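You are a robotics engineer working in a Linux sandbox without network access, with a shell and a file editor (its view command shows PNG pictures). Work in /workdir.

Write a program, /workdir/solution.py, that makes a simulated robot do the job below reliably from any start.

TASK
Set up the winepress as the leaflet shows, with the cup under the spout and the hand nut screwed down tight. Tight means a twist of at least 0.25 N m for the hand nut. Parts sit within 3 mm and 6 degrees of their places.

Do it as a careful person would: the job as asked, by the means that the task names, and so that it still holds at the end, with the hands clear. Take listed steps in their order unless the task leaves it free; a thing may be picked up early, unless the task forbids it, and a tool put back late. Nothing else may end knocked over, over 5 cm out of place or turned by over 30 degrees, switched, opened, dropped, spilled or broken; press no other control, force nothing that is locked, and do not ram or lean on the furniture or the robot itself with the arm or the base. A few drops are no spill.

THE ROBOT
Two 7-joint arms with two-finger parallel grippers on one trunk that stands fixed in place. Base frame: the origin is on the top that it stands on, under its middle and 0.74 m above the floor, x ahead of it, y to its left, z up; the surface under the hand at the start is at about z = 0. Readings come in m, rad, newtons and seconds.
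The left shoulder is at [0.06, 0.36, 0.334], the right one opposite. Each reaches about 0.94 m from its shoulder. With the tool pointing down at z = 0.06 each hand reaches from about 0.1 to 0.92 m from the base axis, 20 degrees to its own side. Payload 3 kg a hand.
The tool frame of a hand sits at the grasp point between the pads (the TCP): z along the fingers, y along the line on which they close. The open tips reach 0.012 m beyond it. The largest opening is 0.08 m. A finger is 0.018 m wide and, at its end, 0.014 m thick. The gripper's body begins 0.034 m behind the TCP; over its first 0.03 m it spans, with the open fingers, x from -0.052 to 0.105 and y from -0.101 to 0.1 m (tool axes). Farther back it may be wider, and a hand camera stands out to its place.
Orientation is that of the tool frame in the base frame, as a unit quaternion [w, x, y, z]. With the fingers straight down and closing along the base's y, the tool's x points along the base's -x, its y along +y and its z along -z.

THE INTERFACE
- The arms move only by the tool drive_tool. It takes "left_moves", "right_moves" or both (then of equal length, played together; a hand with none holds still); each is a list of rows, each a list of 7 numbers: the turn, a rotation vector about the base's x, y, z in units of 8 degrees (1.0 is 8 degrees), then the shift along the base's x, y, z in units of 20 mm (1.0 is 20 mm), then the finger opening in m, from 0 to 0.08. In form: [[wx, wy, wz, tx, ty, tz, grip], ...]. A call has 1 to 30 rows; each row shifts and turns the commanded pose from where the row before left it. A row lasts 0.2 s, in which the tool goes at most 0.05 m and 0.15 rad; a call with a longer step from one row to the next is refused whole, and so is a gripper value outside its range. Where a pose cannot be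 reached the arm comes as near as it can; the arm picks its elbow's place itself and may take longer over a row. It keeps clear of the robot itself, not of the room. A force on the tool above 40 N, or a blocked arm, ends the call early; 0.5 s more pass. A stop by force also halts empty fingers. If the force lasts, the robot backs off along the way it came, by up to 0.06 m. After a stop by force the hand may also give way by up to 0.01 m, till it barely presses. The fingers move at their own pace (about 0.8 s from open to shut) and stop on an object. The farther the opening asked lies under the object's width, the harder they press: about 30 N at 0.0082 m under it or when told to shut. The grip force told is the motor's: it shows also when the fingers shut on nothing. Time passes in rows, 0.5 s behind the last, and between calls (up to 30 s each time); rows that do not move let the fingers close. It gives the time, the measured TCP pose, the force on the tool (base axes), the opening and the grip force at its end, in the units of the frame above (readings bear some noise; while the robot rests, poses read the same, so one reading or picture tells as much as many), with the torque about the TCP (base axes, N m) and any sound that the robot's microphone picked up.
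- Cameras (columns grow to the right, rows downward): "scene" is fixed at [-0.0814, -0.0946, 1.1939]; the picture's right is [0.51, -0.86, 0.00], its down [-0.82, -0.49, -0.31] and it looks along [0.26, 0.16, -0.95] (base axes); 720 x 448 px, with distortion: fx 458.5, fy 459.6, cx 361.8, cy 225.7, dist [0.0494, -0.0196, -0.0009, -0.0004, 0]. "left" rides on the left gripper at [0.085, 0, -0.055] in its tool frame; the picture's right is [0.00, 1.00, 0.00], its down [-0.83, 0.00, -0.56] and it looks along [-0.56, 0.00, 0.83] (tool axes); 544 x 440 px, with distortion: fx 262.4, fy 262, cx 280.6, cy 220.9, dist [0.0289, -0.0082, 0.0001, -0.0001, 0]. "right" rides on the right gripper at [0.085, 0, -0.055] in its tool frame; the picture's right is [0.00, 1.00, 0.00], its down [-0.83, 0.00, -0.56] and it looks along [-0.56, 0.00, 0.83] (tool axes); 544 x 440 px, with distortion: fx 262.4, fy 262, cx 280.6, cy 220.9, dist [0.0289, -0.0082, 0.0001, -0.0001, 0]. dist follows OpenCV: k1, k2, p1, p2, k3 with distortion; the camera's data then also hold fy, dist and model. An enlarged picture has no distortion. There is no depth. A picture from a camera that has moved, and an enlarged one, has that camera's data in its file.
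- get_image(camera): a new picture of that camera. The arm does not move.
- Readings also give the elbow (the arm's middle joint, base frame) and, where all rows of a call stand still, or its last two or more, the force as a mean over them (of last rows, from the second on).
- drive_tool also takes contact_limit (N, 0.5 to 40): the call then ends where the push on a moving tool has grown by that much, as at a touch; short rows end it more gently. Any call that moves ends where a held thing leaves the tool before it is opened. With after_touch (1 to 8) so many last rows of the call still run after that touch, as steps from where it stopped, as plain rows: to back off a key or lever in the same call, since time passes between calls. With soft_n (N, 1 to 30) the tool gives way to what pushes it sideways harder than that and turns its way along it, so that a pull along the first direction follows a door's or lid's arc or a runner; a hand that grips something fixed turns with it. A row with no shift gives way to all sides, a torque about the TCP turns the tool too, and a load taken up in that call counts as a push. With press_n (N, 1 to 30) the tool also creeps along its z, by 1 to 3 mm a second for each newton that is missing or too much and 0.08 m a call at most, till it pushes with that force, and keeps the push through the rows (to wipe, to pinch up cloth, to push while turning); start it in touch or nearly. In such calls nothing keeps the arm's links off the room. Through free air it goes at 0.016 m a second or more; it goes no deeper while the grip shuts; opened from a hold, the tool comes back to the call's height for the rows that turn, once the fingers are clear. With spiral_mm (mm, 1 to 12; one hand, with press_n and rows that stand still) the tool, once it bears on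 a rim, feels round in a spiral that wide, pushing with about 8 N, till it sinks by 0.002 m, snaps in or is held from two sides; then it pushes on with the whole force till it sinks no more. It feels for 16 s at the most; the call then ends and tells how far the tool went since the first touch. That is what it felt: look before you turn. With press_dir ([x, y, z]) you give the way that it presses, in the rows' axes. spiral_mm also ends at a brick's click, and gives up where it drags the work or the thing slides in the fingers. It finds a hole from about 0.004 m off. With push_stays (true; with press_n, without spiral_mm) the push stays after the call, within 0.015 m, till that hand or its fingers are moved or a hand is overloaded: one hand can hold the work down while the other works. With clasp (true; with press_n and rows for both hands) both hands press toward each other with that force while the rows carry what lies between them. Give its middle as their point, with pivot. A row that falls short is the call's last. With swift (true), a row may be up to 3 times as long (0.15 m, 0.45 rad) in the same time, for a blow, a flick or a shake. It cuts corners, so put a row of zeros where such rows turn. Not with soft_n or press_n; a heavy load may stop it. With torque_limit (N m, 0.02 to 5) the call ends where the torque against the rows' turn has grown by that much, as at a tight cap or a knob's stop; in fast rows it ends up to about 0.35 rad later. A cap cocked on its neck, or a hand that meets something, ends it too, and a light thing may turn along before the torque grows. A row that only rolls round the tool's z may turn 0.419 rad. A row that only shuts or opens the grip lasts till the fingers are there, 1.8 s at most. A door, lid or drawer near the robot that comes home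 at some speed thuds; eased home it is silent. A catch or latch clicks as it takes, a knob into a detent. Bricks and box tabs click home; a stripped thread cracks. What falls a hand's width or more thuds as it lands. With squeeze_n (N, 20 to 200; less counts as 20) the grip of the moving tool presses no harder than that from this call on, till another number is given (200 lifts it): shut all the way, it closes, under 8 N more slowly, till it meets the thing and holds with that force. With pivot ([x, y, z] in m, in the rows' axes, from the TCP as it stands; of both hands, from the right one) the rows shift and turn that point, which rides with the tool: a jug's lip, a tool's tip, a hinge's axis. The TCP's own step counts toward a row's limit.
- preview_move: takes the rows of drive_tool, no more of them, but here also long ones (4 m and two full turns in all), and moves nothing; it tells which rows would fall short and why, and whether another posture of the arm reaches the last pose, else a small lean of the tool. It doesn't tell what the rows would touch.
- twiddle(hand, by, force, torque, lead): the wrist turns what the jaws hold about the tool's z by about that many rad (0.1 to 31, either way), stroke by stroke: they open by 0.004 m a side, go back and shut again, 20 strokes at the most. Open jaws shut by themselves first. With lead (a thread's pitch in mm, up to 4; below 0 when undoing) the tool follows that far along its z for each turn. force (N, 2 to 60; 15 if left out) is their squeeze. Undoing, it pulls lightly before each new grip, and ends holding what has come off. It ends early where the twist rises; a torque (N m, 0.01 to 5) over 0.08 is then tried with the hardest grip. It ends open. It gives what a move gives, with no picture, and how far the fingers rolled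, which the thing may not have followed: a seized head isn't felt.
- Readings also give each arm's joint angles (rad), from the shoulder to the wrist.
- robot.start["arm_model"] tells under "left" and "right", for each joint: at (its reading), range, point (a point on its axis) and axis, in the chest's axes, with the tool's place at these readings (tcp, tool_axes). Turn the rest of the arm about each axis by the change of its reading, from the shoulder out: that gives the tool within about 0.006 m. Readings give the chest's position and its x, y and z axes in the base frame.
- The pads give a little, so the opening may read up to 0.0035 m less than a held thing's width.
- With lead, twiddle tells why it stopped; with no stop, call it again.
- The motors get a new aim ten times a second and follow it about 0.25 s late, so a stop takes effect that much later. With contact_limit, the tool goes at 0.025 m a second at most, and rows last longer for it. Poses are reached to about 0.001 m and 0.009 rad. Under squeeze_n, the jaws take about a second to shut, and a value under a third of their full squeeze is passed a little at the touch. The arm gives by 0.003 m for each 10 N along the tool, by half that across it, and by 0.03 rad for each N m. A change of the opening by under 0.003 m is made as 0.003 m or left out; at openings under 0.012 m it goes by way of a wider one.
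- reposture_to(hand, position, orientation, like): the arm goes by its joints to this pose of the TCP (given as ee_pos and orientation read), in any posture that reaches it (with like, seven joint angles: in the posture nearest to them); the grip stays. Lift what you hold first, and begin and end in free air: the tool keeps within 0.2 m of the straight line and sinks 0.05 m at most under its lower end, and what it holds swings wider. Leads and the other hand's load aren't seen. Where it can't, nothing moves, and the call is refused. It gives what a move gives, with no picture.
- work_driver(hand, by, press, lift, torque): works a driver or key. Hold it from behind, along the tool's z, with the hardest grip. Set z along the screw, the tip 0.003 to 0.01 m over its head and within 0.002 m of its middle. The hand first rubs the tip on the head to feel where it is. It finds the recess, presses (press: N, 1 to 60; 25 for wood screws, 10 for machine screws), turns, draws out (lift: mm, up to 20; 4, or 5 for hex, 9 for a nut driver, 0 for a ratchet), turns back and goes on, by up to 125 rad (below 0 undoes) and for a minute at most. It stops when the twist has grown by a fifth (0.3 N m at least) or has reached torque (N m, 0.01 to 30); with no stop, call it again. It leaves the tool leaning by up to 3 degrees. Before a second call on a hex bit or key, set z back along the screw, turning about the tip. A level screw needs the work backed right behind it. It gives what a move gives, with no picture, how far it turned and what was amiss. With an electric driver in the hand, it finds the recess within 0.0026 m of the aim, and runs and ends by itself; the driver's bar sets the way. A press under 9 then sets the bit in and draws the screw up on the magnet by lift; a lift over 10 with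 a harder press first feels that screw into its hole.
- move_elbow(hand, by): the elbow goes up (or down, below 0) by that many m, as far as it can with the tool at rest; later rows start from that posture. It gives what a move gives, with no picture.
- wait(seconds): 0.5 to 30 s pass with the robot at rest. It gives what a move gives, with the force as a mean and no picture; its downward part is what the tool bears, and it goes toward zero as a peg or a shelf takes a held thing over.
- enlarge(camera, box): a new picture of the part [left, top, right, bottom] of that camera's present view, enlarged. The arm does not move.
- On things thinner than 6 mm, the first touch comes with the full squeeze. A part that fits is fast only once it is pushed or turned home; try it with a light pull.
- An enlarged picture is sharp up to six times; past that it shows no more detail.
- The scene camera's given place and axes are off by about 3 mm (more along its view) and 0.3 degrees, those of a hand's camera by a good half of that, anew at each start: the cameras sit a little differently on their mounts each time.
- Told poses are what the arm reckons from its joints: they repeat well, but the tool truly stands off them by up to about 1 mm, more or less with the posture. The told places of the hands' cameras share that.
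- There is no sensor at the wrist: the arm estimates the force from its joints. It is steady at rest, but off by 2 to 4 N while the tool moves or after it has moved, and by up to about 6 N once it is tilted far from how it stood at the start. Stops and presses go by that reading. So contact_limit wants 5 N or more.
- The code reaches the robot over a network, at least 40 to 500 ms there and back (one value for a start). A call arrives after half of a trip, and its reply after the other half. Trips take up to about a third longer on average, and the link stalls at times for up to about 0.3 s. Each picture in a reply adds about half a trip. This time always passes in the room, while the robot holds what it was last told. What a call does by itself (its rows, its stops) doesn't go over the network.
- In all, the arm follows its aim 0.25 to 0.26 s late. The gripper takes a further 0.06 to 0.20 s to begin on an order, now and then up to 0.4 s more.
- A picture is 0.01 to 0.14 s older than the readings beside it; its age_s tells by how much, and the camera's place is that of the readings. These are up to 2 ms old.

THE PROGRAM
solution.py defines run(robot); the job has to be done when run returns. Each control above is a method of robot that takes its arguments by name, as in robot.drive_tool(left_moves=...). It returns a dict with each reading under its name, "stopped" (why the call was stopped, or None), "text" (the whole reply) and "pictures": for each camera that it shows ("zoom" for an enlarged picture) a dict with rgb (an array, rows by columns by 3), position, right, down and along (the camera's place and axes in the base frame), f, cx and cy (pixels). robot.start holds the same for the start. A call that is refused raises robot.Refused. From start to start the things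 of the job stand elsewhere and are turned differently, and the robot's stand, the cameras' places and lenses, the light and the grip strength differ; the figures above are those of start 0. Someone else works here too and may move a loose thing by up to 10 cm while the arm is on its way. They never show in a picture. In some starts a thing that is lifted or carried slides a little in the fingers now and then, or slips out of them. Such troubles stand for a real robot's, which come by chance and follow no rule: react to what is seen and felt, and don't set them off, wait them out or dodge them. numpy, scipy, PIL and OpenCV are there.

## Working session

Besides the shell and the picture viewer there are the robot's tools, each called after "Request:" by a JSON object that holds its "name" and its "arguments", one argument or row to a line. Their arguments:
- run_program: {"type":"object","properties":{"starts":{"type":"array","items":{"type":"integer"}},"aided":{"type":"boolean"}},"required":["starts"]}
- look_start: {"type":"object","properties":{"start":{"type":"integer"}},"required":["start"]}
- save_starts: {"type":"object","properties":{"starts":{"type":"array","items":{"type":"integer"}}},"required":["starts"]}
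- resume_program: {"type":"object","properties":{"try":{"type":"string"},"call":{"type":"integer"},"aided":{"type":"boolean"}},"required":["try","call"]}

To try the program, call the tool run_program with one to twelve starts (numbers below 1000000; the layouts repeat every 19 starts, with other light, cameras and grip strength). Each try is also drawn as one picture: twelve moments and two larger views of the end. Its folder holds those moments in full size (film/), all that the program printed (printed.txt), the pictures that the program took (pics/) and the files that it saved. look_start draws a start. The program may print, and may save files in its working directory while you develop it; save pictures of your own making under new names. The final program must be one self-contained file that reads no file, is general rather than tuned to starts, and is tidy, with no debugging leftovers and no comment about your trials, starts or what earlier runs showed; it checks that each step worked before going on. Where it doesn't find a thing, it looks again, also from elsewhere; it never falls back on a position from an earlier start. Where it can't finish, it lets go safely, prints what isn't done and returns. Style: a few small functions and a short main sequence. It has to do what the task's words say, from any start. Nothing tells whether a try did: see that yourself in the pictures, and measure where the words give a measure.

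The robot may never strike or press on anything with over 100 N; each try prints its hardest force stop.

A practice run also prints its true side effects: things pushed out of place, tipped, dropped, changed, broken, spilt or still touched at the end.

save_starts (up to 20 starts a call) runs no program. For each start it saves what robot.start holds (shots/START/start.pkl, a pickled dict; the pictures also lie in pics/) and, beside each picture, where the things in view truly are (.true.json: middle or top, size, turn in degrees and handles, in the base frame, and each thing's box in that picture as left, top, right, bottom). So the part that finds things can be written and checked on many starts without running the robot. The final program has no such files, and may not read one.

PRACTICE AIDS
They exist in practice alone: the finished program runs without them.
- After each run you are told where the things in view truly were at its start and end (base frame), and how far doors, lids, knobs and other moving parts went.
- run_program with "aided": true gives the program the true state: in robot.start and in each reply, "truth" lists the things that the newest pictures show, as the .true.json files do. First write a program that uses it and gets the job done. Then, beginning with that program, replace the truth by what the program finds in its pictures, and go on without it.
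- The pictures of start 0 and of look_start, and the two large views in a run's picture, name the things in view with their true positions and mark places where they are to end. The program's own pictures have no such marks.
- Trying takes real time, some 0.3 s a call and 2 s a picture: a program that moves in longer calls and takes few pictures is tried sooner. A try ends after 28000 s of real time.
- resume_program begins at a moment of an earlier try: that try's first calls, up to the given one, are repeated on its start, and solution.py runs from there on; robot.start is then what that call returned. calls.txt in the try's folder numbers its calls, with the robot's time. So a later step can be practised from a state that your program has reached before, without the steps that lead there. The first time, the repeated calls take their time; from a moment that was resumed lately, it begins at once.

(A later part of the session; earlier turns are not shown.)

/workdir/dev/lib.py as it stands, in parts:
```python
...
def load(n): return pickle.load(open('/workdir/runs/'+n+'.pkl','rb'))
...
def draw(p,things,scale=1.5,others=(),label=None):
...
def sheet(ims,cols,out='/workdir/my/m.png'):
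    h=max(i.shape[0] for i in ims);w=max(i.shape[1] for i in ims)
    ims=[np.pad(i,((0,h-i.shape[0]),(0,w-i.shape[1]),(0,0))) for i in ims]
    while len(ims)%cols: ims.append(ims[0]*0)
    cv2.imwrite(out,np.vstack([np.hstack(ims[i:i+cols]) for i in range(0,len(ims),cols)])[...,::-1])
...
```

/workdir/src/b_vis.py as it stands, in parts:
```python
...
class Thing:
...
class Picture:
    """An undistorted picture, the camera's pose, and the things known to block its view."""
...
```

Request:
{"name": "run_program", "arguments": {
  "starts": [0,1,2,5],
  "aided": true
}}

```text
start 0: the program ran to its end; ended at 255 s after 132 calls; force stops 0; side effects: gp cup is still touched; picture: runs/013_start0/film.png
truly, at the start (base frame, m): half board middle [0.229, 0.327, 0.015], turned 161.0 degrees; notched block middle [0.237, -0.387, 0.013], turned 15.0 degrees; notched block middle [0.174, -0.176, 0.013], turned -133.0 degrees; half board middle [0.395, 0.409, 0.015], turned -84.0 degrees; notched block middle [0.186, -0.008, 0.013], turned -121.0 degrees; notched block middle [0.313, -0.257, 0.013], turned -47.0 degrees; pressure plate middle [0.501, 0.234, 0.011], turned -69.0 degrees; thick washer middle [0.505, 0.411, 0.012], turned -87.0 degrees; enamel cup middle [0.642, 0.068, 0.02], turned 127.0 degrees; hand nut middle [0.183, 0.176, 0.012], turned -128.0 degrees; peg rest middle [0.505, 0.411, 0.007], turned -87.0 degrees; leaflet middle [0.694, 0.404, 0.133], turned -86.0 degrees
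truly, at the end (base frame, m): half board middle [0.229, 0.327, 0.015], turned 161.0 degrees; notched block middle [0.237, -0.387, 0.013], turned 15.0 degrees; notched block middle [0.174, -0.176, 0.013], turned -133.0 degrees; half board middle [0.395, 0.409, 0.015], turned -84.0 degrees; notched block middle [0.186, -0.008, 0.013], turned -121.0 degrees; notched block middle [0.313, -0.257, 0.013], turned -47.0 degrees; pressure plate middle [0.501, 0.234, 0.011], turned -69.0 degrees; thick washer middle [0.505, 0.411, 0.012], turned -87.0 degrees; enamel cup middle [0.595, 0.091, 0.085], turned -134.0 degrees; hand nut middle [0.183, 0.176, 0.012], turned -128.0 degrees; leaflet middle [0.694, 0.404, 0.133], turned -86.0 degrees; peg rest middle [0.505, 0.411, 0.007], turned -87.0 degrees
cup under the spout: the left hand stopped 12 mm short
cup under the spout: the cup is off its seat
cup under the spout: the cup does not show in the hand
Not done: the cup does not show in the hand

start 1: the program ran to its end; ended at 542 s after 343 calls; force stops 0; side effects: none; picture: runs/013_start1/film.png
truly, at the start (base frame, m): half board middle [0.182, 0.037, 0.015], turned -97.0 degrees; notched block middle [0.312, -0.408, 0.013], turned -162.0 degrees; notched block middle [0.214, -0.184, 0.013], turned -61.0 degrees; half board middle [0.33, 0.336, 0.015], turned 113.0 degrees; notched block middle [0.616, -0.059, 0.013], turned 24.0 degrees; notched block middle [0.629, -0.194, 0.013], turned -62.0 degrees; pressure plate middle [0.632, 0.037, 0.011], turned 178.0 degrees; thick washer middle [0.487, 0.253, 0.012], turned -73.0 degrees; enamel cup middle [0.524, -0.304, 0.02], turned 173.0 degrees; hand nut middle [0.142, 0.181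, 0.012], turned 160.0 degrees; leaflet middle [0.696, 0.315, 0.133], turned -88.0 degrees; peg rest middle [0.487, 0.253, 0.007], turned -73.0 degrees
truly, at the end (base frame, m): half board middle [0.361, 0.05, 0.155], turned 90.0 degrees; notched block middle [0.425, 0.05, 0.185], turned -90.0 degrees; notched block middle [0.365, 0.05, 0.185], turned 90.0 degrees; half board middle [0.43, 0.049, 0.155], turned -90.0 degrees; notched block middle [0.395, 0.02, 0.167], turned 180.0 degrees; notched block middle [0.395, 0.08, 0.167], turned 0.0 degrees; pressure plate middle [0.632, 0.037, 0.011], turned 178.0 degrees; thick washer middle [0.487, 0.253, 0.012], turned -73.0 degrees; enamel cup middle [0.396, -0.097, 0.032], turned -3.0 degrees; hand nut middle [0.142, 0.181, 0.012], turned 160.0 degrees; peg rest middle [0.487, 0.253, 0.007], turned -73.0 degrees; leaflet middle [0.696, 0.315, 0.133], turned -88.0 degrees
lower blocks: the block stopped 3 mm above its seat
lower blocks: the block does not show in the hand
upper blocks: the block is off its seat
upper blocks: the block cannot be grasped where it lies
upper blocks: the block cannot be grasped where it lies
upper blocks: the block cannot be grasped where it lies
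upper blocks: the block cannot be grasped where it lies
upper blocks: the block cannot be grasped where it lies
upper blocks: the block cannot be grasped where it lies
upper blocks: the block cannot be grasped where it lies
upper blocks: the block cannot be grasped where it lies
upper blocks: the block cannot be grasped where it lies
upper blocks: the block cannot be grasped where it lies
upper blocks: the block cannot be grasped where it lies
upper blocks: the block cannot be grasped where it lies
upper blocks: the block cannot be grasped where it lies
upper blocks: the block cannot be grasped where it lies
Not done: too many tries

start 2: the program ran to its end; ended at 522 s after 358 calls; force stops 0; side effects: none; picture: runs/013_start2/film.png
truly, at the start (base frame, m): half board middle [0.151, 0.162, 0.015], turned 175.0 degrees; notched block middle [0.191, -0.348, 0.013], turned 151.0 degrees; notched block middle [0.4, -0.218, 0.013], turned 44.0 degrees; half board middle [0.355, 0.531, 0.015], turned 151.0 degrees; notched block middle [0.173, -0.167, 0.013], turned 111.0 degrees; notched block middle [0.487, -0.383, 0.013], turned 59.0 degrees; pressure plate middle [0.421, 0.252, 0.011], turned -156.0 degrees; thick washer middle [0.464, 0.417, 0.012], turned -97.0 degrees; enamel cup middle [0.627, -0.038, 0.02], turned -131.0 degrees; hand nut middle [0.377, 0.406, 0.012], turned -113.0 degrees; leaflet middle [0.668, 0.317, 0.133], turned -88.0 degrees; peg rest middle [0.464, 0.417, 0.007], turned -97.0 degrees
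truly, at the end (base frame, m): half board middle [0.431, 0.05, 0.155], turned -90.0 degrees; notched block middle [0.366, 0.05, 0.185], turned -90.0 degrees; notched block middle [0.425, 0.051, 0.185], turned -90.0 degrees; half board middle [0.361, 0.05, 0.155], turned 90.0 degrees; notched block middle [0.396, 0.08, 0.167], turned -179.0 degrees; notched block middle [0.395, 0.02, 0.167], turned 0.0 degrees; pressure plate middle [0.421, 0.252, 0.011], turned -156.0 degrees; thick washer middle [0.464, 0.417, 0.012], turned -97.0 degrees; enamel cup middle [0.396, -0.096, 0.032], turned -146.0 degrees; hand nut middle [0.377, 0.406, 0.012], turned -113.0 degrees; leaflet middle [0.668, 0.317, 0.133], turned -88.0 degrees; peg rest middle [0.464, 0.417, 0.007], turned -97.0 degrees
lower blocks: the block stopped 3 mm above its seat
lower blocks: the block stopped 3 mm above its seat
upper blocks: the block is off its seat
upper blocks: the right hand stopped 36 mm short
upper blocks: the block cannot be grasped where it lies
upper blocks: the block cannot be grasped where it lies
upper blocks: the block cannot be grasped where it lies
upper blocks: the block cannot be grasped where it lies
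upper blocks: the block cannot be grasped where it lies
upper blocks: the block cannot be grasped where it lies
upper blocks: the block cannot be grasped where it lies
upper blocks: the block cannot be grasped where it lies
upper blocks: the block cannot be grasped where it lies
upper blocks: the block cannot be grasped where it lies
upper blocks: the block cannot be grasped where it lies
upper blocks: the block cannot be grasped where it lies
upper blocks: the block cannot be grasped where it lies
Not done: too many tries

start 5: the program ran to its end; ended at 54 s after 32 calls; force stops 0; side effects: none; picture: runs/013_start5/film.png
truly, at the start (base frame, m): half board middle [0.387, 0.395, 0.015], turned 150.0 degrees; notched block middle [0.129, 0.125, 0.013], turned -83.0 degrees; notched block middle [0.33, -0.341, 0.013], turned 66.0 degrees; half board middle [0.485, 0.222, 0.015], turned -165.0 degrees; notched block middle [0.074, -0.123, 0.013], turned -30.0 degrees; notched block middle [0.199, -0.23, 0.013], turned 54.0 degrees; pressure plate middle [0.418, -0.127, 0.011], turned 107.0 degrees; thick washer middle [0.584, 0.155, 0.012], turned -166.0 degrees; enamel cup middle [0.328, -0.219, 0.02], turned -168.0 degrees; hand nut middle [0.698, 0.278, 0.012], turned 22.0 degrees; leaflet middle [0.749, 0.083, 0.133], turned -137.0 degrees; peg rest middle [0.584, 0.155, 0.007], turned -166.0 degrees
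truly, at the end (base frame, m): half board middle [0.387, 0.395, 0.015], turned 150.0 degrees; notched block middle [0.129, 0.125, 0.013], turned -83.0 degrees; notched block middle [0.33, -0.341, 0.013], turned 66.0 degrees; half board middle [0.485, 0.222, 0.015], turned -165.0 degrees; notched block middle [0.074, -0.123, 0.013], turned -30.0 degrees; notched block middle [0.199, -0.23, 0.013], turned 54.0 degrees; pressure plate middle [0.418, -0.127, 0.011], turned 107.0 degrees; thick washer middle [0.584, 0.155, 0.012], turned -166.0 degrees; enamel cup middle [0.328, -0.219, 0.02], turned -168.0 degrees; hand nut middle [0.698, 0.278, 0.012], turned 22.0 degrees
Not done: the press could not be seen well
```

```bash
cd /workdir; wc -l src/*; grep -v reposture runs/013_start0/log.txt | cut -c1-215 | sed -n 1,200p | sed 's/  */ /g' | cut -c1-190
```

```text
  194 src/a_geom.py
  175 src/b_vis.py
   83 src/c_find.py
   90 src/d_parts.py
  162 src/e_arm.py
   75 src/f_hand.py
  120 src/g_bench.py
  105 src/h_look.py
  227 src/i_work.py
 1231 total
 4 7.0 wall [828. 0. 0. 0. 0. 0.] press [393.7 50.6 0. 0. -0. -89.8] 0.84 leaflet [696.4 404.8 0. 0. 0. -86.5] 0.85
 7 14.2 fit sightings_of_press PRESS 0.85 [397. 49.9 0. -0. 0. -90. ] moved [ 0.2 -0.8 0. ] 
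 7 14.2 fit sightings_of_press PRESS 0.85 [396.7 50.2 0.2 -0.1 0.1 -90. ] moved [-0. 0. 0.1] 
 10 18.6 fit sightings_of_press PRESS 0.79 [396.7 48.6 0. 0. -0. -90.1] moved [-0.2 1. -0. ] 
 10 18.6 fit sightings_of_press PRESS 0.79 [396.7 48.4 -0.2 0. -0.1 -90.1] moved [ 0. -0. -0.2] 
 14 25.2 fit sightings_of_press PRESS 0.78 [396.4 50.3 0. 0. 0. -90.1] moved [-0.5 -0.4 -0. ] 
 14 25.2 fit sightings_of_press PRESS 0.79 [396.3 50.4 -0. -0. 0.1 -90.1] moved [-0. -0. -0.1] 
 18 31.7 fit sightings_of_press PRESS 0.82 [396.1 50.1 0. 0. -0. -90.1] moved [-0.8 -0.5 0. ] 
 18 31.7 fit sightings_of_press PRESS 0.82 [395.7 49.4 0.1 -0.1 -0.3 -90.1] moved [ 0. -0.2 0.2] 
 24 45.3 fit sightings_of_press PRESS 0.85 [394.5 51.6 0.1 0. 0. -89.9] moved [-0.8 -0.6 0.1] 
 24 45.3 fit sightings_of_press PRESS 0.85 [394.8 52.3 0.8 0.1 0.3 -89.9] moved [0.1 0.2 0.5] 
 27 51.8 fit sightings_of_press PRESS 0.82 [394.3 51.1 0.1 -0. -0. -89.9] moved [0.6 0.5 0.1] 
 27 51.8 fit sightings_of_press PRESS 0.82 [394.1 51. 1.2 -0.1 -0. -89.9] moved [-0. 0. 1.1] 
 31 58.7 fit sightings_of_press PRESS 0.79 [394.4 50.7 0.1 0. -0. -90. ] moved [-0.9 0.1 0.1] 
 31 58.7 fit sightings_of_press PRESS 0.80 [394.8 50.6 1.3 0.1 -0. -90. ] moved [ 0.2 -0.1 1.3] 
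 34 63.0 fit sightings_of_press PRESS 0.81 [394.2 50.7 0.1 -0. -0. -89.9] moved [0.4 0.1 0.1] 
 34 63.0 fit sightings_of_press PRESS 0.83 [393.6 50.6 1. -0.2 -0.1 -89.9] moved [-0.2 -0. 0.9] 
 34 63.0 press [395.4 50.3 0. 0. -0. -90. ] [ 0. -0.9 0.6 -0. -0.1 -0. ] [ 0.4 -0. 0.6 -0.1 -0. 0.1]
 34 63.0 > do_step cup under the spout
 38 72.2 > scan left
 40 72.2 fit scan PLATE 0.93 [503.3 233.9 0. -0. -0. 5.8] moved [0.7 0.4 0. ] truth-est [-2.3 0.1 0.5] yaw -69.0 tilt 0
 41 72.2 fit scan NUT 0.78 [184.7 176.6 -0. 0. 0. 52.3] moved [ 0.8 0.7 -0. ] truth-est [-1.7 -0.6 0. ] yaw -128.0 tilt 0
 42 72.2 fit scan HALF_BOARD 0.91 [242.1 359.4 -0.1 -0. 0. 160.8] moved [-0.2 -0.1 -0.1] truth-est [-1.7 0.1 0.1] yaw 161.0 tilt 0
 43 72.2 fit scan HALF_BOARD 0.82 [363.1 405.3 -0.1 0. -0. -84.1] moved [-0.2 0.4 -0.1] truth-est [-2.4 0.2 0.1] yaw -84.0 tilt 0
 44 72.2 fit scan BLOCK 0.87 [188.7 -7.1 -0.1 0. -0. 58.6] moved [-0.6 -0.4 -0.1] truth-est [-2.7 -0.9 0.1] yaw -121.0 tilt 0
 45 72.2 fit scan BLOCK 0.83 [ 176.2 -174.5 -0.1 -0. 0. 47.5] moved [-0.8 -1. -0. ] truth-est [-2.1 -1.6 0.1] yaw -133.0 tilt 0
 46 72.2 fit scan WASHER 0.91 [507.3 411.6 8. 0. -0. -5.2] moved [0.7 0.1 0. ] truth-est [-2.3 -0.6 0.5] yaw -87.0 tilt 0
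 47 72.2 fit scan CUP 0.77 [643.8 68.4 0. 0. -0. 11.6] moved [0.6 1. 0. ] truth-est [-1.8 -0.4 -0. ] yaw 127.0 tilt 0
 50 88.9 > scan right
 52 88.9 fit scan BLOCK 0.97 [ 237.3 -384.8 -0.1 0. -0. 14.5] moved [ 0.1 -0.9 -0.1] truth-est [-0.3 -2.2 0.1] yaw 15.0 tilt 0
 53 88.9 fit scan BLOCK 0.98 [ 312.9 -255.3 0. -0. 0. 132.6] moved [-0.7 0.5 0. ] truth-est [ 0.1 -1.7 -0. ] yaw -47.0 tilt 0
 53 88.9 > pick left 1.91
 54 94.8 . l drive_tool 1x[0 0 0] g80 [279.6 427.9 759. 176.2 3.6 151.3] w80.0 F [ 0.4 -1.7 0. ] q [-0.28 -0.6 -0.01 1.45 -0.01 2.2 -0.79] 
 60 105.7 fit pick CUP 0.99 [643.6 67.6 0.6 -0. 0. -82.3] moved [-0.2 0.6 0.6] truth-est [-1.6 0.5 -0.6] yaw 127.0 tilt 0
 61 108.3 . l drive_tool 2x[ 2.55 17.38 -17.85] g80 [648.3 33.1 61.2 180. -45. 97.7] w80.0 F [-0.9 -2.5 2.1] q [ 0.66 1.18 0.02 0.92 -0.53 1.66 -0.65] 
 62 111.0 . l drive_tool 3x[ -4.22 30.94 -30.74] g80 [ 643.8 64.3 30.8 -179.7 -45.5 97.5] w80.0 F [ 1.6 -4. 2.2] q [ 0.62 1.13 0.01 1.09 -0.55 1.54 -0.61] 
 63 112.9 . l drive_tool 1x[0 0 0] g0 [ 643.8 64. 30.9 -179.8 -45.5 97.5] w57.2 F [ 1.6 -3.9 2.2] q [ 0.62 1.13 0.01 1.09 -0.55 1.54 -0.61] 
 64 116.2 . l drive_tool 4x[ 0. 0. 60.] g0 [ 644. 64.1 91. -179.7 -45.5 97.5] w57.2 F [ 0.5 -2.6 -0.4] q [ 0.62 1.01 0.01 1.15 -0.55 1.59 -0.64] 
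 65 116.2 fit look_at_load CUP 0.90 [ -23. 23.4 -1.1 -90.1 -0. -128.2] moved [-2.8 1.6 -1.1] 
 65 116.2 fit look_at_load CUP 0.90 [ -25. 22.2 -0.8 -90.1 -0. -124.2] moved [ 0.6 0. -0.8] 
 65 116.2 load [ -23. 1.1 23.4 179.9 51.8 -180. ] truth-est [-0.7 2. 1.9] yaw 127.0 tilt 0
 65 116.2 > place left cup under the spout
 69 122.8 fit look_at_load CUP 0.92 [ -24.2 23.9 -1.2 -90.1 -0.1 -126.5] moved [-0.9 0.9 -0.1] 
 69 122.8 fit look_at_load CUP 0.96 [ -23.8 24.2 -1.2 -90.1 -0. -127.5] moved [-0.6 -0.5 -0.1] 
 69 122.8 load [ -24.2 1.2 23.9 179.9 53.5 -179.9] truth-est [-0.8 1. 3.7] yaw 99.0 tilt 6
 70 128.0 . l drive_tool 4x[ -0.68 3.52 -69.4 ] g0 [ 392.1 -126.3 50.5 179.3 -53.3 70.8] w57.2 F [ 0.2 -3.5 1.2] q [ 1.11 0.96 0.07 1.4 -0.63 1.58 -0.47] 
 71 129.7 . l drive_tool 2x[ 0.43 26.12 0.2 ] g0 [ 392. -113.5 51.2 -180. -53.6 70.1] w57.2 F [ 1. -3.7 0.9] q [ 1.1 0.93 0.07 1.46 -0.64 1.56 -0.47] STOP stopped in row 2 (left hand): the f
 72 131.1 . l drive_tool 1x[ 0.53 13.32 -0.5 ] g0 [ 392.3 -112.4 50.7 179.9 -53.7 70.3] w57.3 F [ 0.6 -2. 0. ] q [ 1.1 0.93 0.07 1.46 -0.64 1.56 -0.47] STOP stopped in row 1 (left hand): the
 72 131.1 ! place the left hand stopped 12 mm short
 72 131.1 > recover
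 73 135.2 . l drive_tool 5x[ 0. 0. 80.] g0 [ 392.3 -112.6 130.9 -180. -53.6 70.1] w57.2 F [ 0.7 -4.1 0.2] q [ 1.1 0.77 0.09 1.51 -0.63 1.65 -0.52] 
 73 135.2 > set_down left
 79 148.2 fit look_at_load CUP 0.77 [ -22.8 25.3 -1.6 -90. -0.1 -133.6] moved [-0.2 -0.4 -0.4] 
 79 148.2 fit look_at_load CUP 0.85 [ -27.5 19.8 -1.5 -90.2 -0. -121.1] moved [-0.7 0.5 -0.3] 
 79 148.2 load [ -27.5 1.5 19.8 179.9 58.9 -180. ] truth-est [-1.2 0.5 3. ] yaw 65.0 tilt 3
 80 151.5 . l drive_tool 3x[ 1.65 0.91 -40.25] g0 [ 636.9 -150.3 54.2 179.5 -58.7 30.5] w57.2 F [-0.3 -5.3 1.5] q [ 1.42 1.33 -0.84 1.23 -0.3 0.81 -1.27] 
 81 153.3 . l drive_tool 2x[ -0.05 0.31 -22.95] g0 [ 637.9 -149.4 33.5 179.6 -59.1 30.4] w57.2 F [-1. -2.6 8. ] q [ 1.4 1.38 -0.83 1.19 -0.3 0.81 -1.25] 
 82 155.0 . l drive_tool 1x[0 0 0] g69 [ 637.9 -149.3 33.4 179.5 -59.2 30.4] w69.2 F [-1.8 -4.3 1.1] q [ 1.4 1.38 -0.83 1.19 -0.3 0.81 -1.25] 
 83 158.7 . l drive_tool 4x[-52.17 -29.91 35.83] g69 [ 584.4 -179.7 66.8 179.4 -59.1 30.5] w69.2 F [-0.1 -2.6 1.6] q [ 1.52 1.28 -0.82 1.28 -0.32 0.87 -1.23] 
 83 158.7 > pick left 1.95
 84 160.9 . l drive_tool 1x[0 0 0] g80 [ 584.6 -179.5 66.5 179.5 -59.2 30.4] w80.0 F [-0.2 -2.6 1.4] q [ 1.52 1.28 -0.82 1.28 -0.32 0.87 -1.23] 
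 90 174.1 fit pick CUP 0.68 [ 641.6 -149.9 -0.1 0. 0. -132.9] moved [-1.4 -1.5 -0.1] truth-est [-0.6 2. 0.1] yaw 71.0 tilt 0
 91 176.7 . l drive_tool 2x[ -4.23 -9.21 -22.85] g80 [ 654.9 -134.9 70.3 -179.9 25. 47.2] w80.0 F [-0.9 0.4 0.4] q [ 0.57 1.16 0.06 0.93 0.41 1.16 -1.91] 
 92 179.4 . l drive_tool 3x[-11.86 -13.51 -40.75] g80 [ 644.2 -148.2 29.4 -179.9 25. 47.2] w80.0 F [ 0.1 -0.3 1.1] q [ 0.59 1.24 0.07 0.88 0.41 1.12 -1.9 ] 
 93 181.3 . l drive_tool 1x[0 0 0] g0 [ 644.3 -148.2 29.8 -179.9 25. 46.9] w57.3 F [ 0.3 -0.5 1.7] q [ 0.59 1.24 0.07 0.87 0.41 1.12 -1.91] 
 94 184.6 . l drive_tool 3x[ 0. 0. 60.] g0 [ 643.9 -148.4 89.4 -179.9 25. 46.9] w57.3 F [-0.6 0.5 -1. ] q [ 0.58 1.11 0.07 0.96 0.4 1.16 -1.88] 
 95 184.6 fit look_at_load CUP 0.62 [ 8.9 29.4 0.1 -90. -0. 154.2] moved [-2. 1.7 0.1] 
 95 184.6 fit look_at_load CUP 0.59 [ 8.1 30. -1.2 -90. 0. 154.6] moved [ 1.8 -0.8 -1.2] 
 95 184.6 load [ 8.9 -0.1 29.4 -180. -25.8 -180. ] truth-est [1.3 1.7 1. ] yaw 71.0 tilt 0
 95 184.6 > place left cup under the spout
 99 191.8 fit look_at_load CUP 0.76 [ 8.4 29.4 1. -89.9 -0. 154.3] moved [-0.5 -0. 1. ] 
 99 191.8 fit look_at_load CUP 0.72 [ 7.8 29.1 1.3 -90.2 -0. 155.7] moved [ 2.3 -3.5 1.2] 
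 99 191.8 load [ 8.4 -1. 29.4 -179.9 -25.7 -180. ] truth-est [-0.7 -2.3 0.2] yaw -66.0 tilt 1
 100 196.2 . l drive_tool 4x[ -0.42 4.59 -70.75] g0 [ 394. -126.5 46.9 -180. 25.8 -89.9] w57.3 F [-0.1 -2.2 0.9] q [ 0.6 0.84 0.51 1.66 -0.64 1.23 -3.3 ] 
 101 198.1 . l drive_tool 2x[ 0.29 25.19 0.25] g0 [ 395. -101.6 47.8 180. 25.7 -90.4] w57.3 F [ 0.1 -3.8 0. ] q [ 0.55 0.78 0.52 1.76 -0.65 1.19 -3.3 ] 
 102 198.1 fit look_at_load CUP 0.72 [ 7.8 29.8 1.1 -89.9 -0. 155.7] moved [-0.1 0.3 0. ] 
 102 198.1 fit look_at_load CUP 0.72 [ 7.8 29.8 1.1 -89.9 -0. 155.7] moved [ 1.4 -2.7 0. ] 
 102 198.1 load [ 7.8 -1.1 29.8 -179.9 -24.3 -180. ] truth-est [-1.1 -2.8 0.5] yaw -67.0 tilt 1
 103 198.1 fit look_at_press PRESS 0.85 [395.8 51.6 -1.2 0. 0.1 -89.9] moved [ 0.3 1.1 -1.3] 
 104 200.7 . l drive_tool 1x[-0.15 1.55 -1.85] g0 [ 394.5 -99.8 45.4 -179.7 24.6 -89.8] w57.3 F [ 0.4 -2.3 0.3] q [ 0.54 0.77 0.52 1.79 -0.65 1.15 -3.29] 
 105 200.7 fit look_at_load CUP 0.74 [ 7.4 29.4 1.4 -89.9 -0. 155.4] moved [-0.5 -0.4 0.3] 
 105 200.7 fit look_at_load CUP 0.72 [ 7.3 29.4 1.4 -89.9 -0. 155.4] moved [ 3.9 -3.4 0.3] 
 105 200.7 load [ 7.4 -1.4 29.4 -179.9 -24.6 -180. ] truth-est [-0.9 -2.7 -0.6] yaw -66.0 tilt 1
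 106 200.7 fit look_at_press PRESS 0.84 [396. 51.5 -1. 0. 0.1 -90. ] moved [ 0.6 1.1 -1.1] 
 107 203.6 . l drive_tool 1x[-0.03 -0.63 -7.22] g0 [ 394.6 -99.6 41.4 -179.6 24.5 -89.8] w57.0 F [-0.1 -2.1 1.6] q [ 0.54 0.78 0.52 1.79 -0.66 1.14 -3.29] STOP stopped in row 1 (left hand): 
 108 205.0 . l drive_tool 1x[-0.13 -0.83 -3.22] g0 [ 394.7 -101.1 41.2 -179.6 24.5 -89.8] w57.0 F [-0.1 -1.3 1.4] q [ 0.54 0.79 0.52 1.78 -0.66 1.15 -3.29] STOP stopped in row 1 (left hand):
 109 206.4 . l drive_tool 1x[-0.23 0.67 -3.02] g0 [ 394.1 -100.5 41.3 -179.6 24.5 -89.8] w57.0 F [-0.6 -2.6 1.4] q [ 0.54 0.78 0.52 1.78 -0.66 1.14 -3.29] STOP stopped in row 1 (left hand): 
 110 207.7 . l drive_tool 1x[0 0 0] g69 [ 394.1 -100.4 41.2 -179.6 24.5 -89.8] w69.0 F [-0.2 -2.6 0.7] q [ 0.54 0.78 0.52 1.78 -0.66 1.14 -3.29] 
 111 211.4 . l drive_tool 4x[ -0.34 -29.02 63.7 ] g69 [ 394.2 -129. 104.4 -179.6 24.5 -89.8] w69.0 F [-0.7 -1.9 1.1] q [ 0.56 0.73 0.56 1.7 -0.6 1.28 -3.32] 
 112 211.4 fit look_at_press PRESS 0.68 [396.3 50.2 -0.7 0. 0. -90. ] moved [ 0.8 -0.1 -0.7] 
 113 211.4 fit check_seat CUP 0.72 [395.4 -94.2 9.9 0. 0. 89.6] moved [-0.9 2. -1.4] truth-est [-1.4 -3.8 2.1] yaw -67.0 tilt 0
 113 211.4 ! place the cup is off its seat
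 113 211.4 > recover
 114 216.7 . l drive_tool 5x[ 0. 0. 80.] g69 [ 394.3 -129. 185. -179.6 24.5 -89.8] w69.0 F [-0.5 -2.2 0.1] q [ 0.52 0.6 0.62 1.68 -0.53 1.4 -3.38] 
 114 216.7 > pick left 1.54
 115 219.0 . l drive_tool 1x[0 0 0] g80 [ 394.3 -129. 184.7 -179.6 24.5 -89.8] w80.0 F [-0.5 -2.2 0.1] q [ 0.52 0.6 0.62 1.68 -0.53 1.4 -3.38] 
 118 226.1 fit pick CUP 0.77 [395.7 -98.4 9.9 -0. -0. -66.6] moved [ 0.3 0.3 -0. ] truth-est [-1.7 0.4 2.1] yaw -67.0 tilt 0
 119 228.5 . l drive_tool 2x[ -3.4 13.38 -17.73] g80 [ 409.2 -130. 71.5 -179.8 -45. 113.1] w80.0 F [ 1. -2.5 1.3] q [ 0.69 1.13 0.52 1.07 -0.5 1.85 0.04] 
 120 231.2 . l drive_tool 3x[-12.05 28.36 -31.77] g80 [ 397.7 -101.7 39.6 -179.8 -45.1 113.5] w80.0 F [-0.2 -2.3 1.5] q [ 0.63 1.08 0.52 1.27 -0.5 1.72 0.08] 
 121 233.3 . l drive_tool 1x[0 0 0] g0 [ 397.6 -101.6 40.1 -179.8 -45.1 113.5] w57.0 F [ 0.5 -2.5 1.6] q [ 0.63 1.08 0.52 1.28 -0.5 1.72 0.08] 
 122 235.9 . l drive_tool 4x[ 0. 0. 60.] g0 [ 398.2 -102.2 72.7 -179.6 -44.8 113.3] w56.1 F [0.5 0.1 0.7] q [ 0.61 1.01 0.53 1.3 -0.48 1.75 0.08] STOP stopped in row 3 (left hand): the force
 123 237.4 . l drive_tool 2x[-0.6 0.6 27.4] g0 [ 397.5 -102.2 76.5 -179.8 -44.8 113.4] w55.7 F [ 0.6 -2.1 -1. ] q [ 0.62 1.01 0.53 1.31 -0.48 1.75 0.07] STOP stopped in row 1 (left hand): th
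 124 238.9 . l drive_tool 2x[ 0.1 0.6 23.6] g0 [ 397.5 -101.7 80.6 -179.7 -44.9 113.2] w55.6 F [ 0.3 -1. -0.2] q [ 0.61 1. 0.53 1.31 -0.48 1.76 0.07] STOP stopped in row 2 (left hand): the f
 125 240.6 . l drive_tool 1x[ 0.1 0.1 19.5] g0 [ 397.1 -101.4 99.8 179.7 -45.4 114.1] w55.6 F [-0.6 -1.7 -0.4] q [ 0.62 0.97 0.54 1.31 -0.46 1.79 0.08] 
 126 240.6 fit look_at_load CUP 0.14 [ -21. 23.8 -0.1 -90. 0. -137.4] moved [-3. -0.4 -0.1] 
 126 240.6 fit look_at_load CUP 0.24 [ -37. 18.5 -0.3 -90. 0. -106. ] moved [ 0.2 -1. -0.3] 
 126 240.6 ! look_at_load the cup does not show in the hand
 126 240.6 ! pick the cup does not show in the hand
 126 240.6 > recover
 127 245.4 . l drive_tool 5x[ 0. 0. 80.] g0 [ 397. -101.5 179. 179.8 -45.5 114. ] w55.6 F [-0.1 -2.3 1. ] q [ 0.61 0.85 0.56 1.3 -0.42 1.91 0.06] 
 127 245.4 > set_down left
 132 254.6 fit look_at_load CUP 0.10 [ -20.7 23.7 0.3 -90. -0. -135. ] moved [-2.1 0.1 0.4] 
 132 254.6 fit look_at_load CUP 0.19 [ -35.4 19.4 0.1 -90. 0. -106.9] moved [ 1.7 -0.4 0.1] 
 132 254.6 ! look_at_load the cup does not show in the hand
 132 254.6 ! set_down the cup does not show in the hand
 132 254.6 ! recover the cup does not show in the hand
 132 254.6 ! do_step the cup does not show in the hand
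```

```bash
cd /workdir; cat >> dev/lib.py <<'EOF'
from PIL import Image
def th(x): return Thing(globals()[x[0]],x[1],x[2])
def fits(run):
    F=pickle.load(open(f'/workdir/runs/{run}/fits.pkl','rb'))
    for f in F: f['run']=run
    return F
def zoom_of(run,n):
    d=json.load(open(f'/workdir/runs/{run}/pics/{n:03d}_zoom.json')); d['rgb']=np.array(Image.open(f'/workdir/runs/{run}/pics/{n:03d}_zoom.png').convert('RGB')); return d
def fpic(f):
    return Picture(zoom_of(f['run'],f['n']),f['pose'],[th(b) for b in f['blockers']])
def fdraw(f,scale=1.0,thing=None):
    p=fpic(f); t=thing or th(f['result'])
    return draw(p,[t],scale,[th(o) for o in f['others']],f"{f['run'][4:]} {f['n']} {f['who']} {t.score:.2f}")
EOF
cat > dev/v.py <<'EOF'
exec(open('/workdir/dev/lib.py').read())
ims=[]
for a in sys.argv[1:]:
    run,ns=a.split(':'); run=glob.glob(f'/workdir/runs/{run.split("_")[0]}_start{run.split("_")[1]}')[0].split('/')[-1]; F=fits(run)
    for n in ns.split(','):
        raw=n.endswith('r'); n=int(n.rstrip('r')); c=[f for f in F if f['n']==n]
        ims.append(zoom_of(run,n)['rgb'] if raw or not c else fdraw(max(c,key=lambda f:f['result'][2])))
sheet(ims,3 if len(ims)!=4 else 2)
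EOF
export OMP_NUM_THREADS=1 OPENBLAS_NUM_THREADS=1; ls runs/013_start0/pics | sed -n 7,16p; python dev/v.py 013_0:65,69,79,90,102,113
```

```text
001_zoom.json
001_zoom.png
002_zoom.json
002_zoom.png
009_zoom.json
009_zoom.png
013_zoom.json
013_zoom.png
018_zoom.json
018_zoom.pngTraceback (most recent call last):
  File "/workdir/dev/v.py", line 7, in <module>
    ims.append(zoom_of(run,n)['rgb'] if raw or not c else fdraw(max(c,key=lambda f:f['result'][2])))
                                                          ~~~~~^^^^^^^^^^^^^^^^^^^^^^^^^^^^^^^^^^^^
  File "<string>", line 82, in fdraw
  File "<string>", line 80, in fpic
  File "<string>", line 78, in zoom_of
FileNotFoundError: [Errno 2] No such file or directory: '/workdir/runs/013_start0/pics/069_zoom.json'
```

View /workdir/my/m.png

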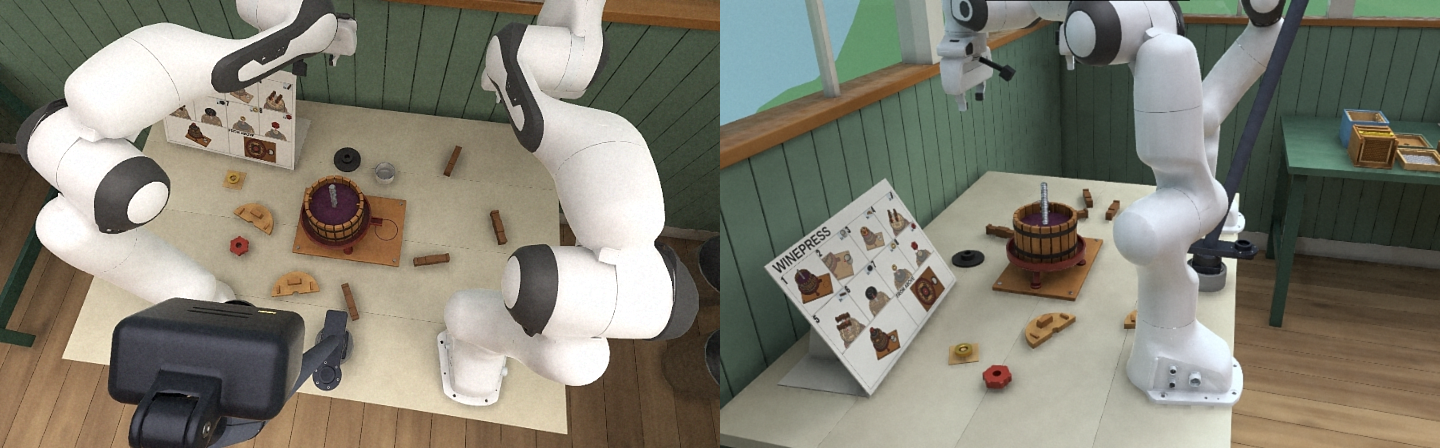

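```bash
cd /workdir; sed -n 1,20p runs/013_start0/calls.txt | tr '\n' ';'; echo; ls runs/013_start0/pics | grep png | tr '\n' ' '; echo; sed -n 1,12p runs/013_start0/log.txt | cut -c1-150; ls runs/013_start1/pics | grep -c png; grep -c enlarge runs/013_start1/calls.txt; du -sh runs; df -h /workdir | tail -1
```

```text
1 0.2 s enlarge;2 0.8 s enlarge;3 4.0 s reposture_to;4 7.0 s reposture_to;5 12.8 s reposture_to;6 14.2 s wait;7 14.6 s enlarge;8 17.2 s reposture_to;9 18.6 s wait;10 19.0 s enlarge;11 21.7 s reposture_to;12 23.9 s reposture_to;13 25.2 s wait;14 25.6 s enlarge;15 28.2 s reposture_to;16 30.3 s reposture_to;17 31.7 s wait;18 32.1 s enlarge;19 35.4 s reposture_to;20 38.2 s reposture_to;
000_left.png 000_right.png 000_scene.png 001_zoom.png 002_zoom.png 009_zoom.png 013_zoom.png 018_zoom.png 023_zoom.png 031_zoom.png 035_zoom.png 040_zoom.png 044_zoom.png 050_zoom.png 051_zoom.png 052_zoom.png 054_zoom.png 055_zoom.png 056_zoom.png 058_zoom.png 059_zoom.png 060_zoom.png 065_zoom.png 066_zoom.png 067_zoom.png 077_zoom.png 083_zoom.png 088_zoom.png 101_zoom.png 115_zoom.png 121_zoom.png 125_zoom.png 129_zoom.png 130_zoom.png 132_zoom.png 133_zoom.png 140_zoom.png 141_zoom.png 147_zoom.png 156_zoom.png 163_zoom.png 
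   3    4.0   . l reposture_to  [279.7 428.4 758.8 176.4   3.7 151.1] w80.0 F [ 0.1 -1.9  0.5] q [-0.28 -0.6  -0.01  1.45 -0.01  2.2  -0.79] 
   4    7.0   . r reposture_to  [ 278.9 -427.9  758.9 -176.2    3.9 -151.1] w80.0 F [ 2.2 -0.8  1.6] q [-0.28 -0.6  -0.01  1.45 -0.    2.2  -0.79] 
   4    7.0  wall [828.   0.   0.   0.   0.   0.] press [393.7  50.6   0.    0.   -0.  -89.8] 0.84 leaflet [696.4 404.8   0.    0.    0.  -86.5] 0.85
   5   12.8   . l reposture_to  [344.3  91.7 350.5 179.7  -8.  140. ] w80.0 F [-0.9 -1.5  0.6] q [ 0.74 -0.41  0.02  2.42  0.01  1.27  0.05] 
   7   14.2   fit sightings_of_press PRESS 0.85 [397.   49.9   0.   -0.    0.  -90. ] moved [ 0.2 -0.8  0. ] 
   7   14.2   fit sightings_of_press PRESS 0.85 [396.7  50.2   0.2  -0.1   0.1 -90. ] moved [-0.   0.   0.1] 
   8   17.2   . l reposture_to  [ 353.1  -19.9  345.  -179.8  -45.2   59.8] w80.0 F [ 0.1 -3.3  1. ] q [ 0.92  0.06  0.25  2.01 -0.61  1.62 -0.78] 
  10   18.6   fit sightings_of_press PRESS 0.79 [396.7  48.6   0.    0.   -0.  -90.1] moved [-0.2  1.  -0. ] 
  10   18.6   fit sightings_of_press PRESS 0.79 [396.7  48.4  -0.2   0.   -0.1 -90.1] moved [ 0.  -0.  -0.2] 
  11   21.7   . l reposture_to  [383.2  60.2 311.3 179.9 -29.9 139.4] w80.0 F [-0.8  0.3 -0.1] q [0.69 0.03 0.05 2.05 0.01 1.59 0.03] 
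  12   23.9   . l reposture_to  [ 455.9  102.9  345.4  179.9  -45.1 -139.7] w80.0 F [-0.6 -0.9  0.9] q [ 0.45 -0.01 -0.14  2.09  0.64  1.55  0.84] 
  14   25.2   fit sightings_of_press PRESS 0.78 [396.4  50.3   0.    0.    0.  -90.1] moved [-0.5 -0.4 -0. ] 
112
109
530M	runs
/dev/vda        252G  2.0G   80G   3% /
```

```bash
cd /workdir; python - <<'EOF'
p='dev/lib.py'; s=open(p).read()
s=s.replace("""def zoom_of(run,n):
""","""def zoom_of(run,n):
    calls=[int(l.split()[0]) for l in open(f'/workdir/runs/{run}/calls.txt') if 'enlarge' in l]
    n=sorted(int(f.split('/')[-1].split('_')[0]) for f in glob.glob(f'/workdir/runs/{run}/pics/*_zoom.png'))[calls.index(n)]
""")
open(p,'w').write(s)
EOF
export OMP_NUM_THREADS=1 OPENBLAS_NUM_THREADS=1; python dev/v.py 013_0:65,69,79,90,102,113
```

```text
(no output)
```

View /workdir/my/m.png

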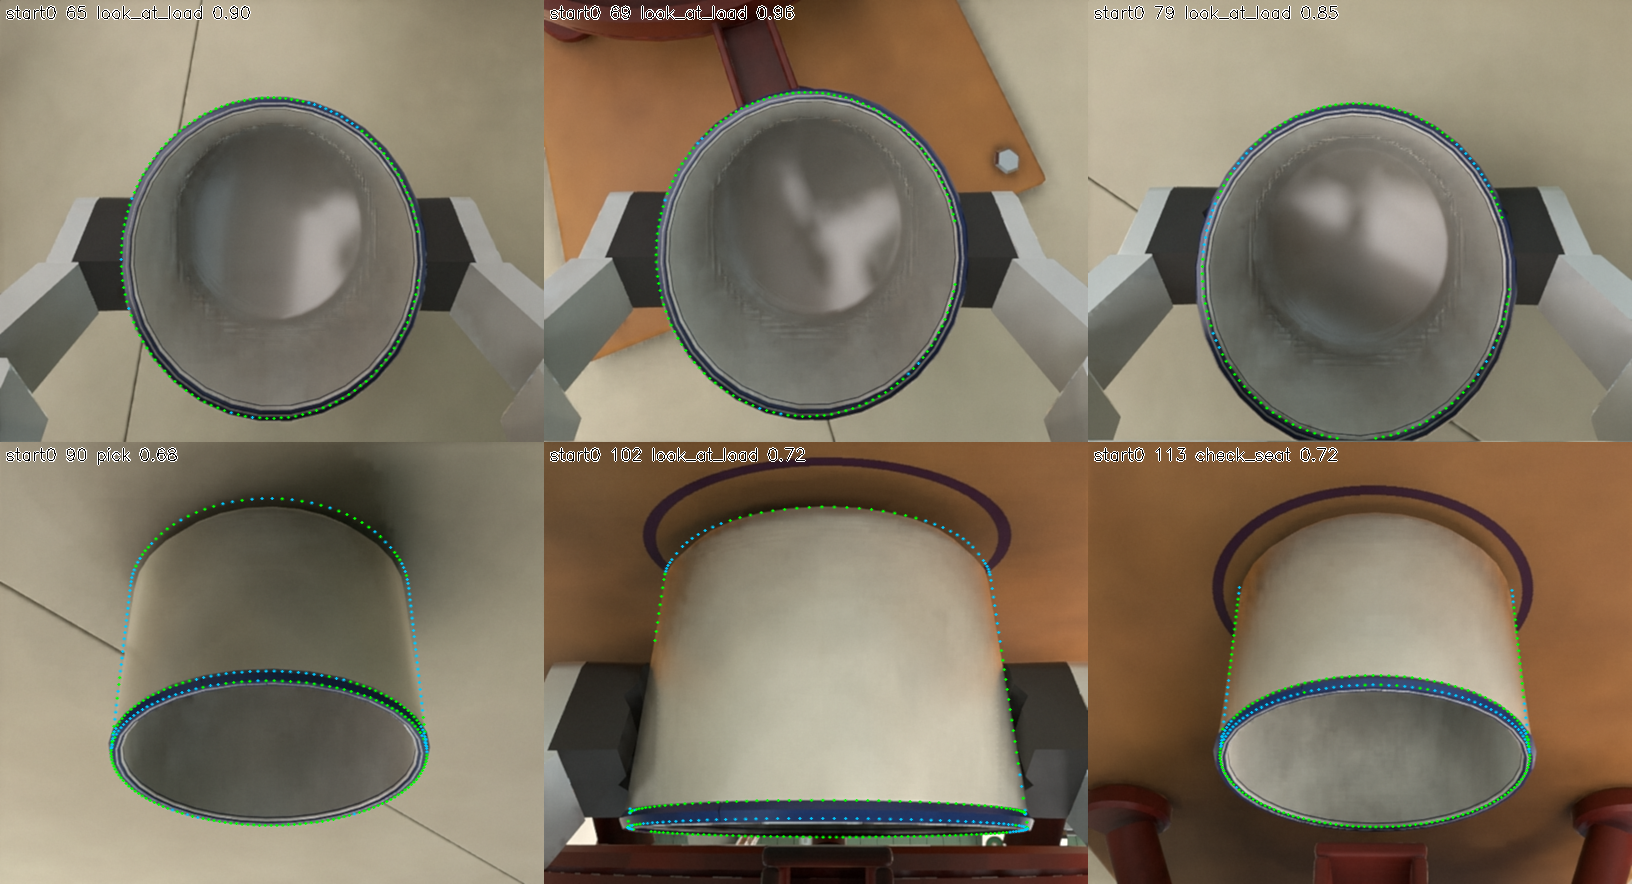

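```bash
cd /workdir; export OMP_NUM_THREADS=1 OPENBLAS_NUM_THREADS=1; cat > dev/t19.py <<'EOF'
exec(open('/workdir/dev/lib.py').read())
F=fits('013_start0'); print([t for t in F[-1]['truth'] if 'cup' in t['name']])
g=lambda n:zoom_of('013_start0',n)['rgb']
z=lambda im,x,y,w,h:cv2.resize(im[y:y+h,x:x+w],(540,440),interpolation=cv2.INTER_CUBIC)
sheet([z(g(65),110,210,74,60),z(g(65),235,80,74,60),z(g(65),235,375,74,60),z(g(102),65,335,74,60),z(g(113),115,270,98,80),z(g(113),130,70,135,110)],3)
EOF
python dev/t19.py
```

```text
[{'name': 'enamel cup', 'centre': [0.595, 0.091, 0.085], 'size': [0.058, 0.058, 0.04], 'yaw': -134.0, 'tilt': 85, 'foot_top_z': [0.049, 0.122]}]
```

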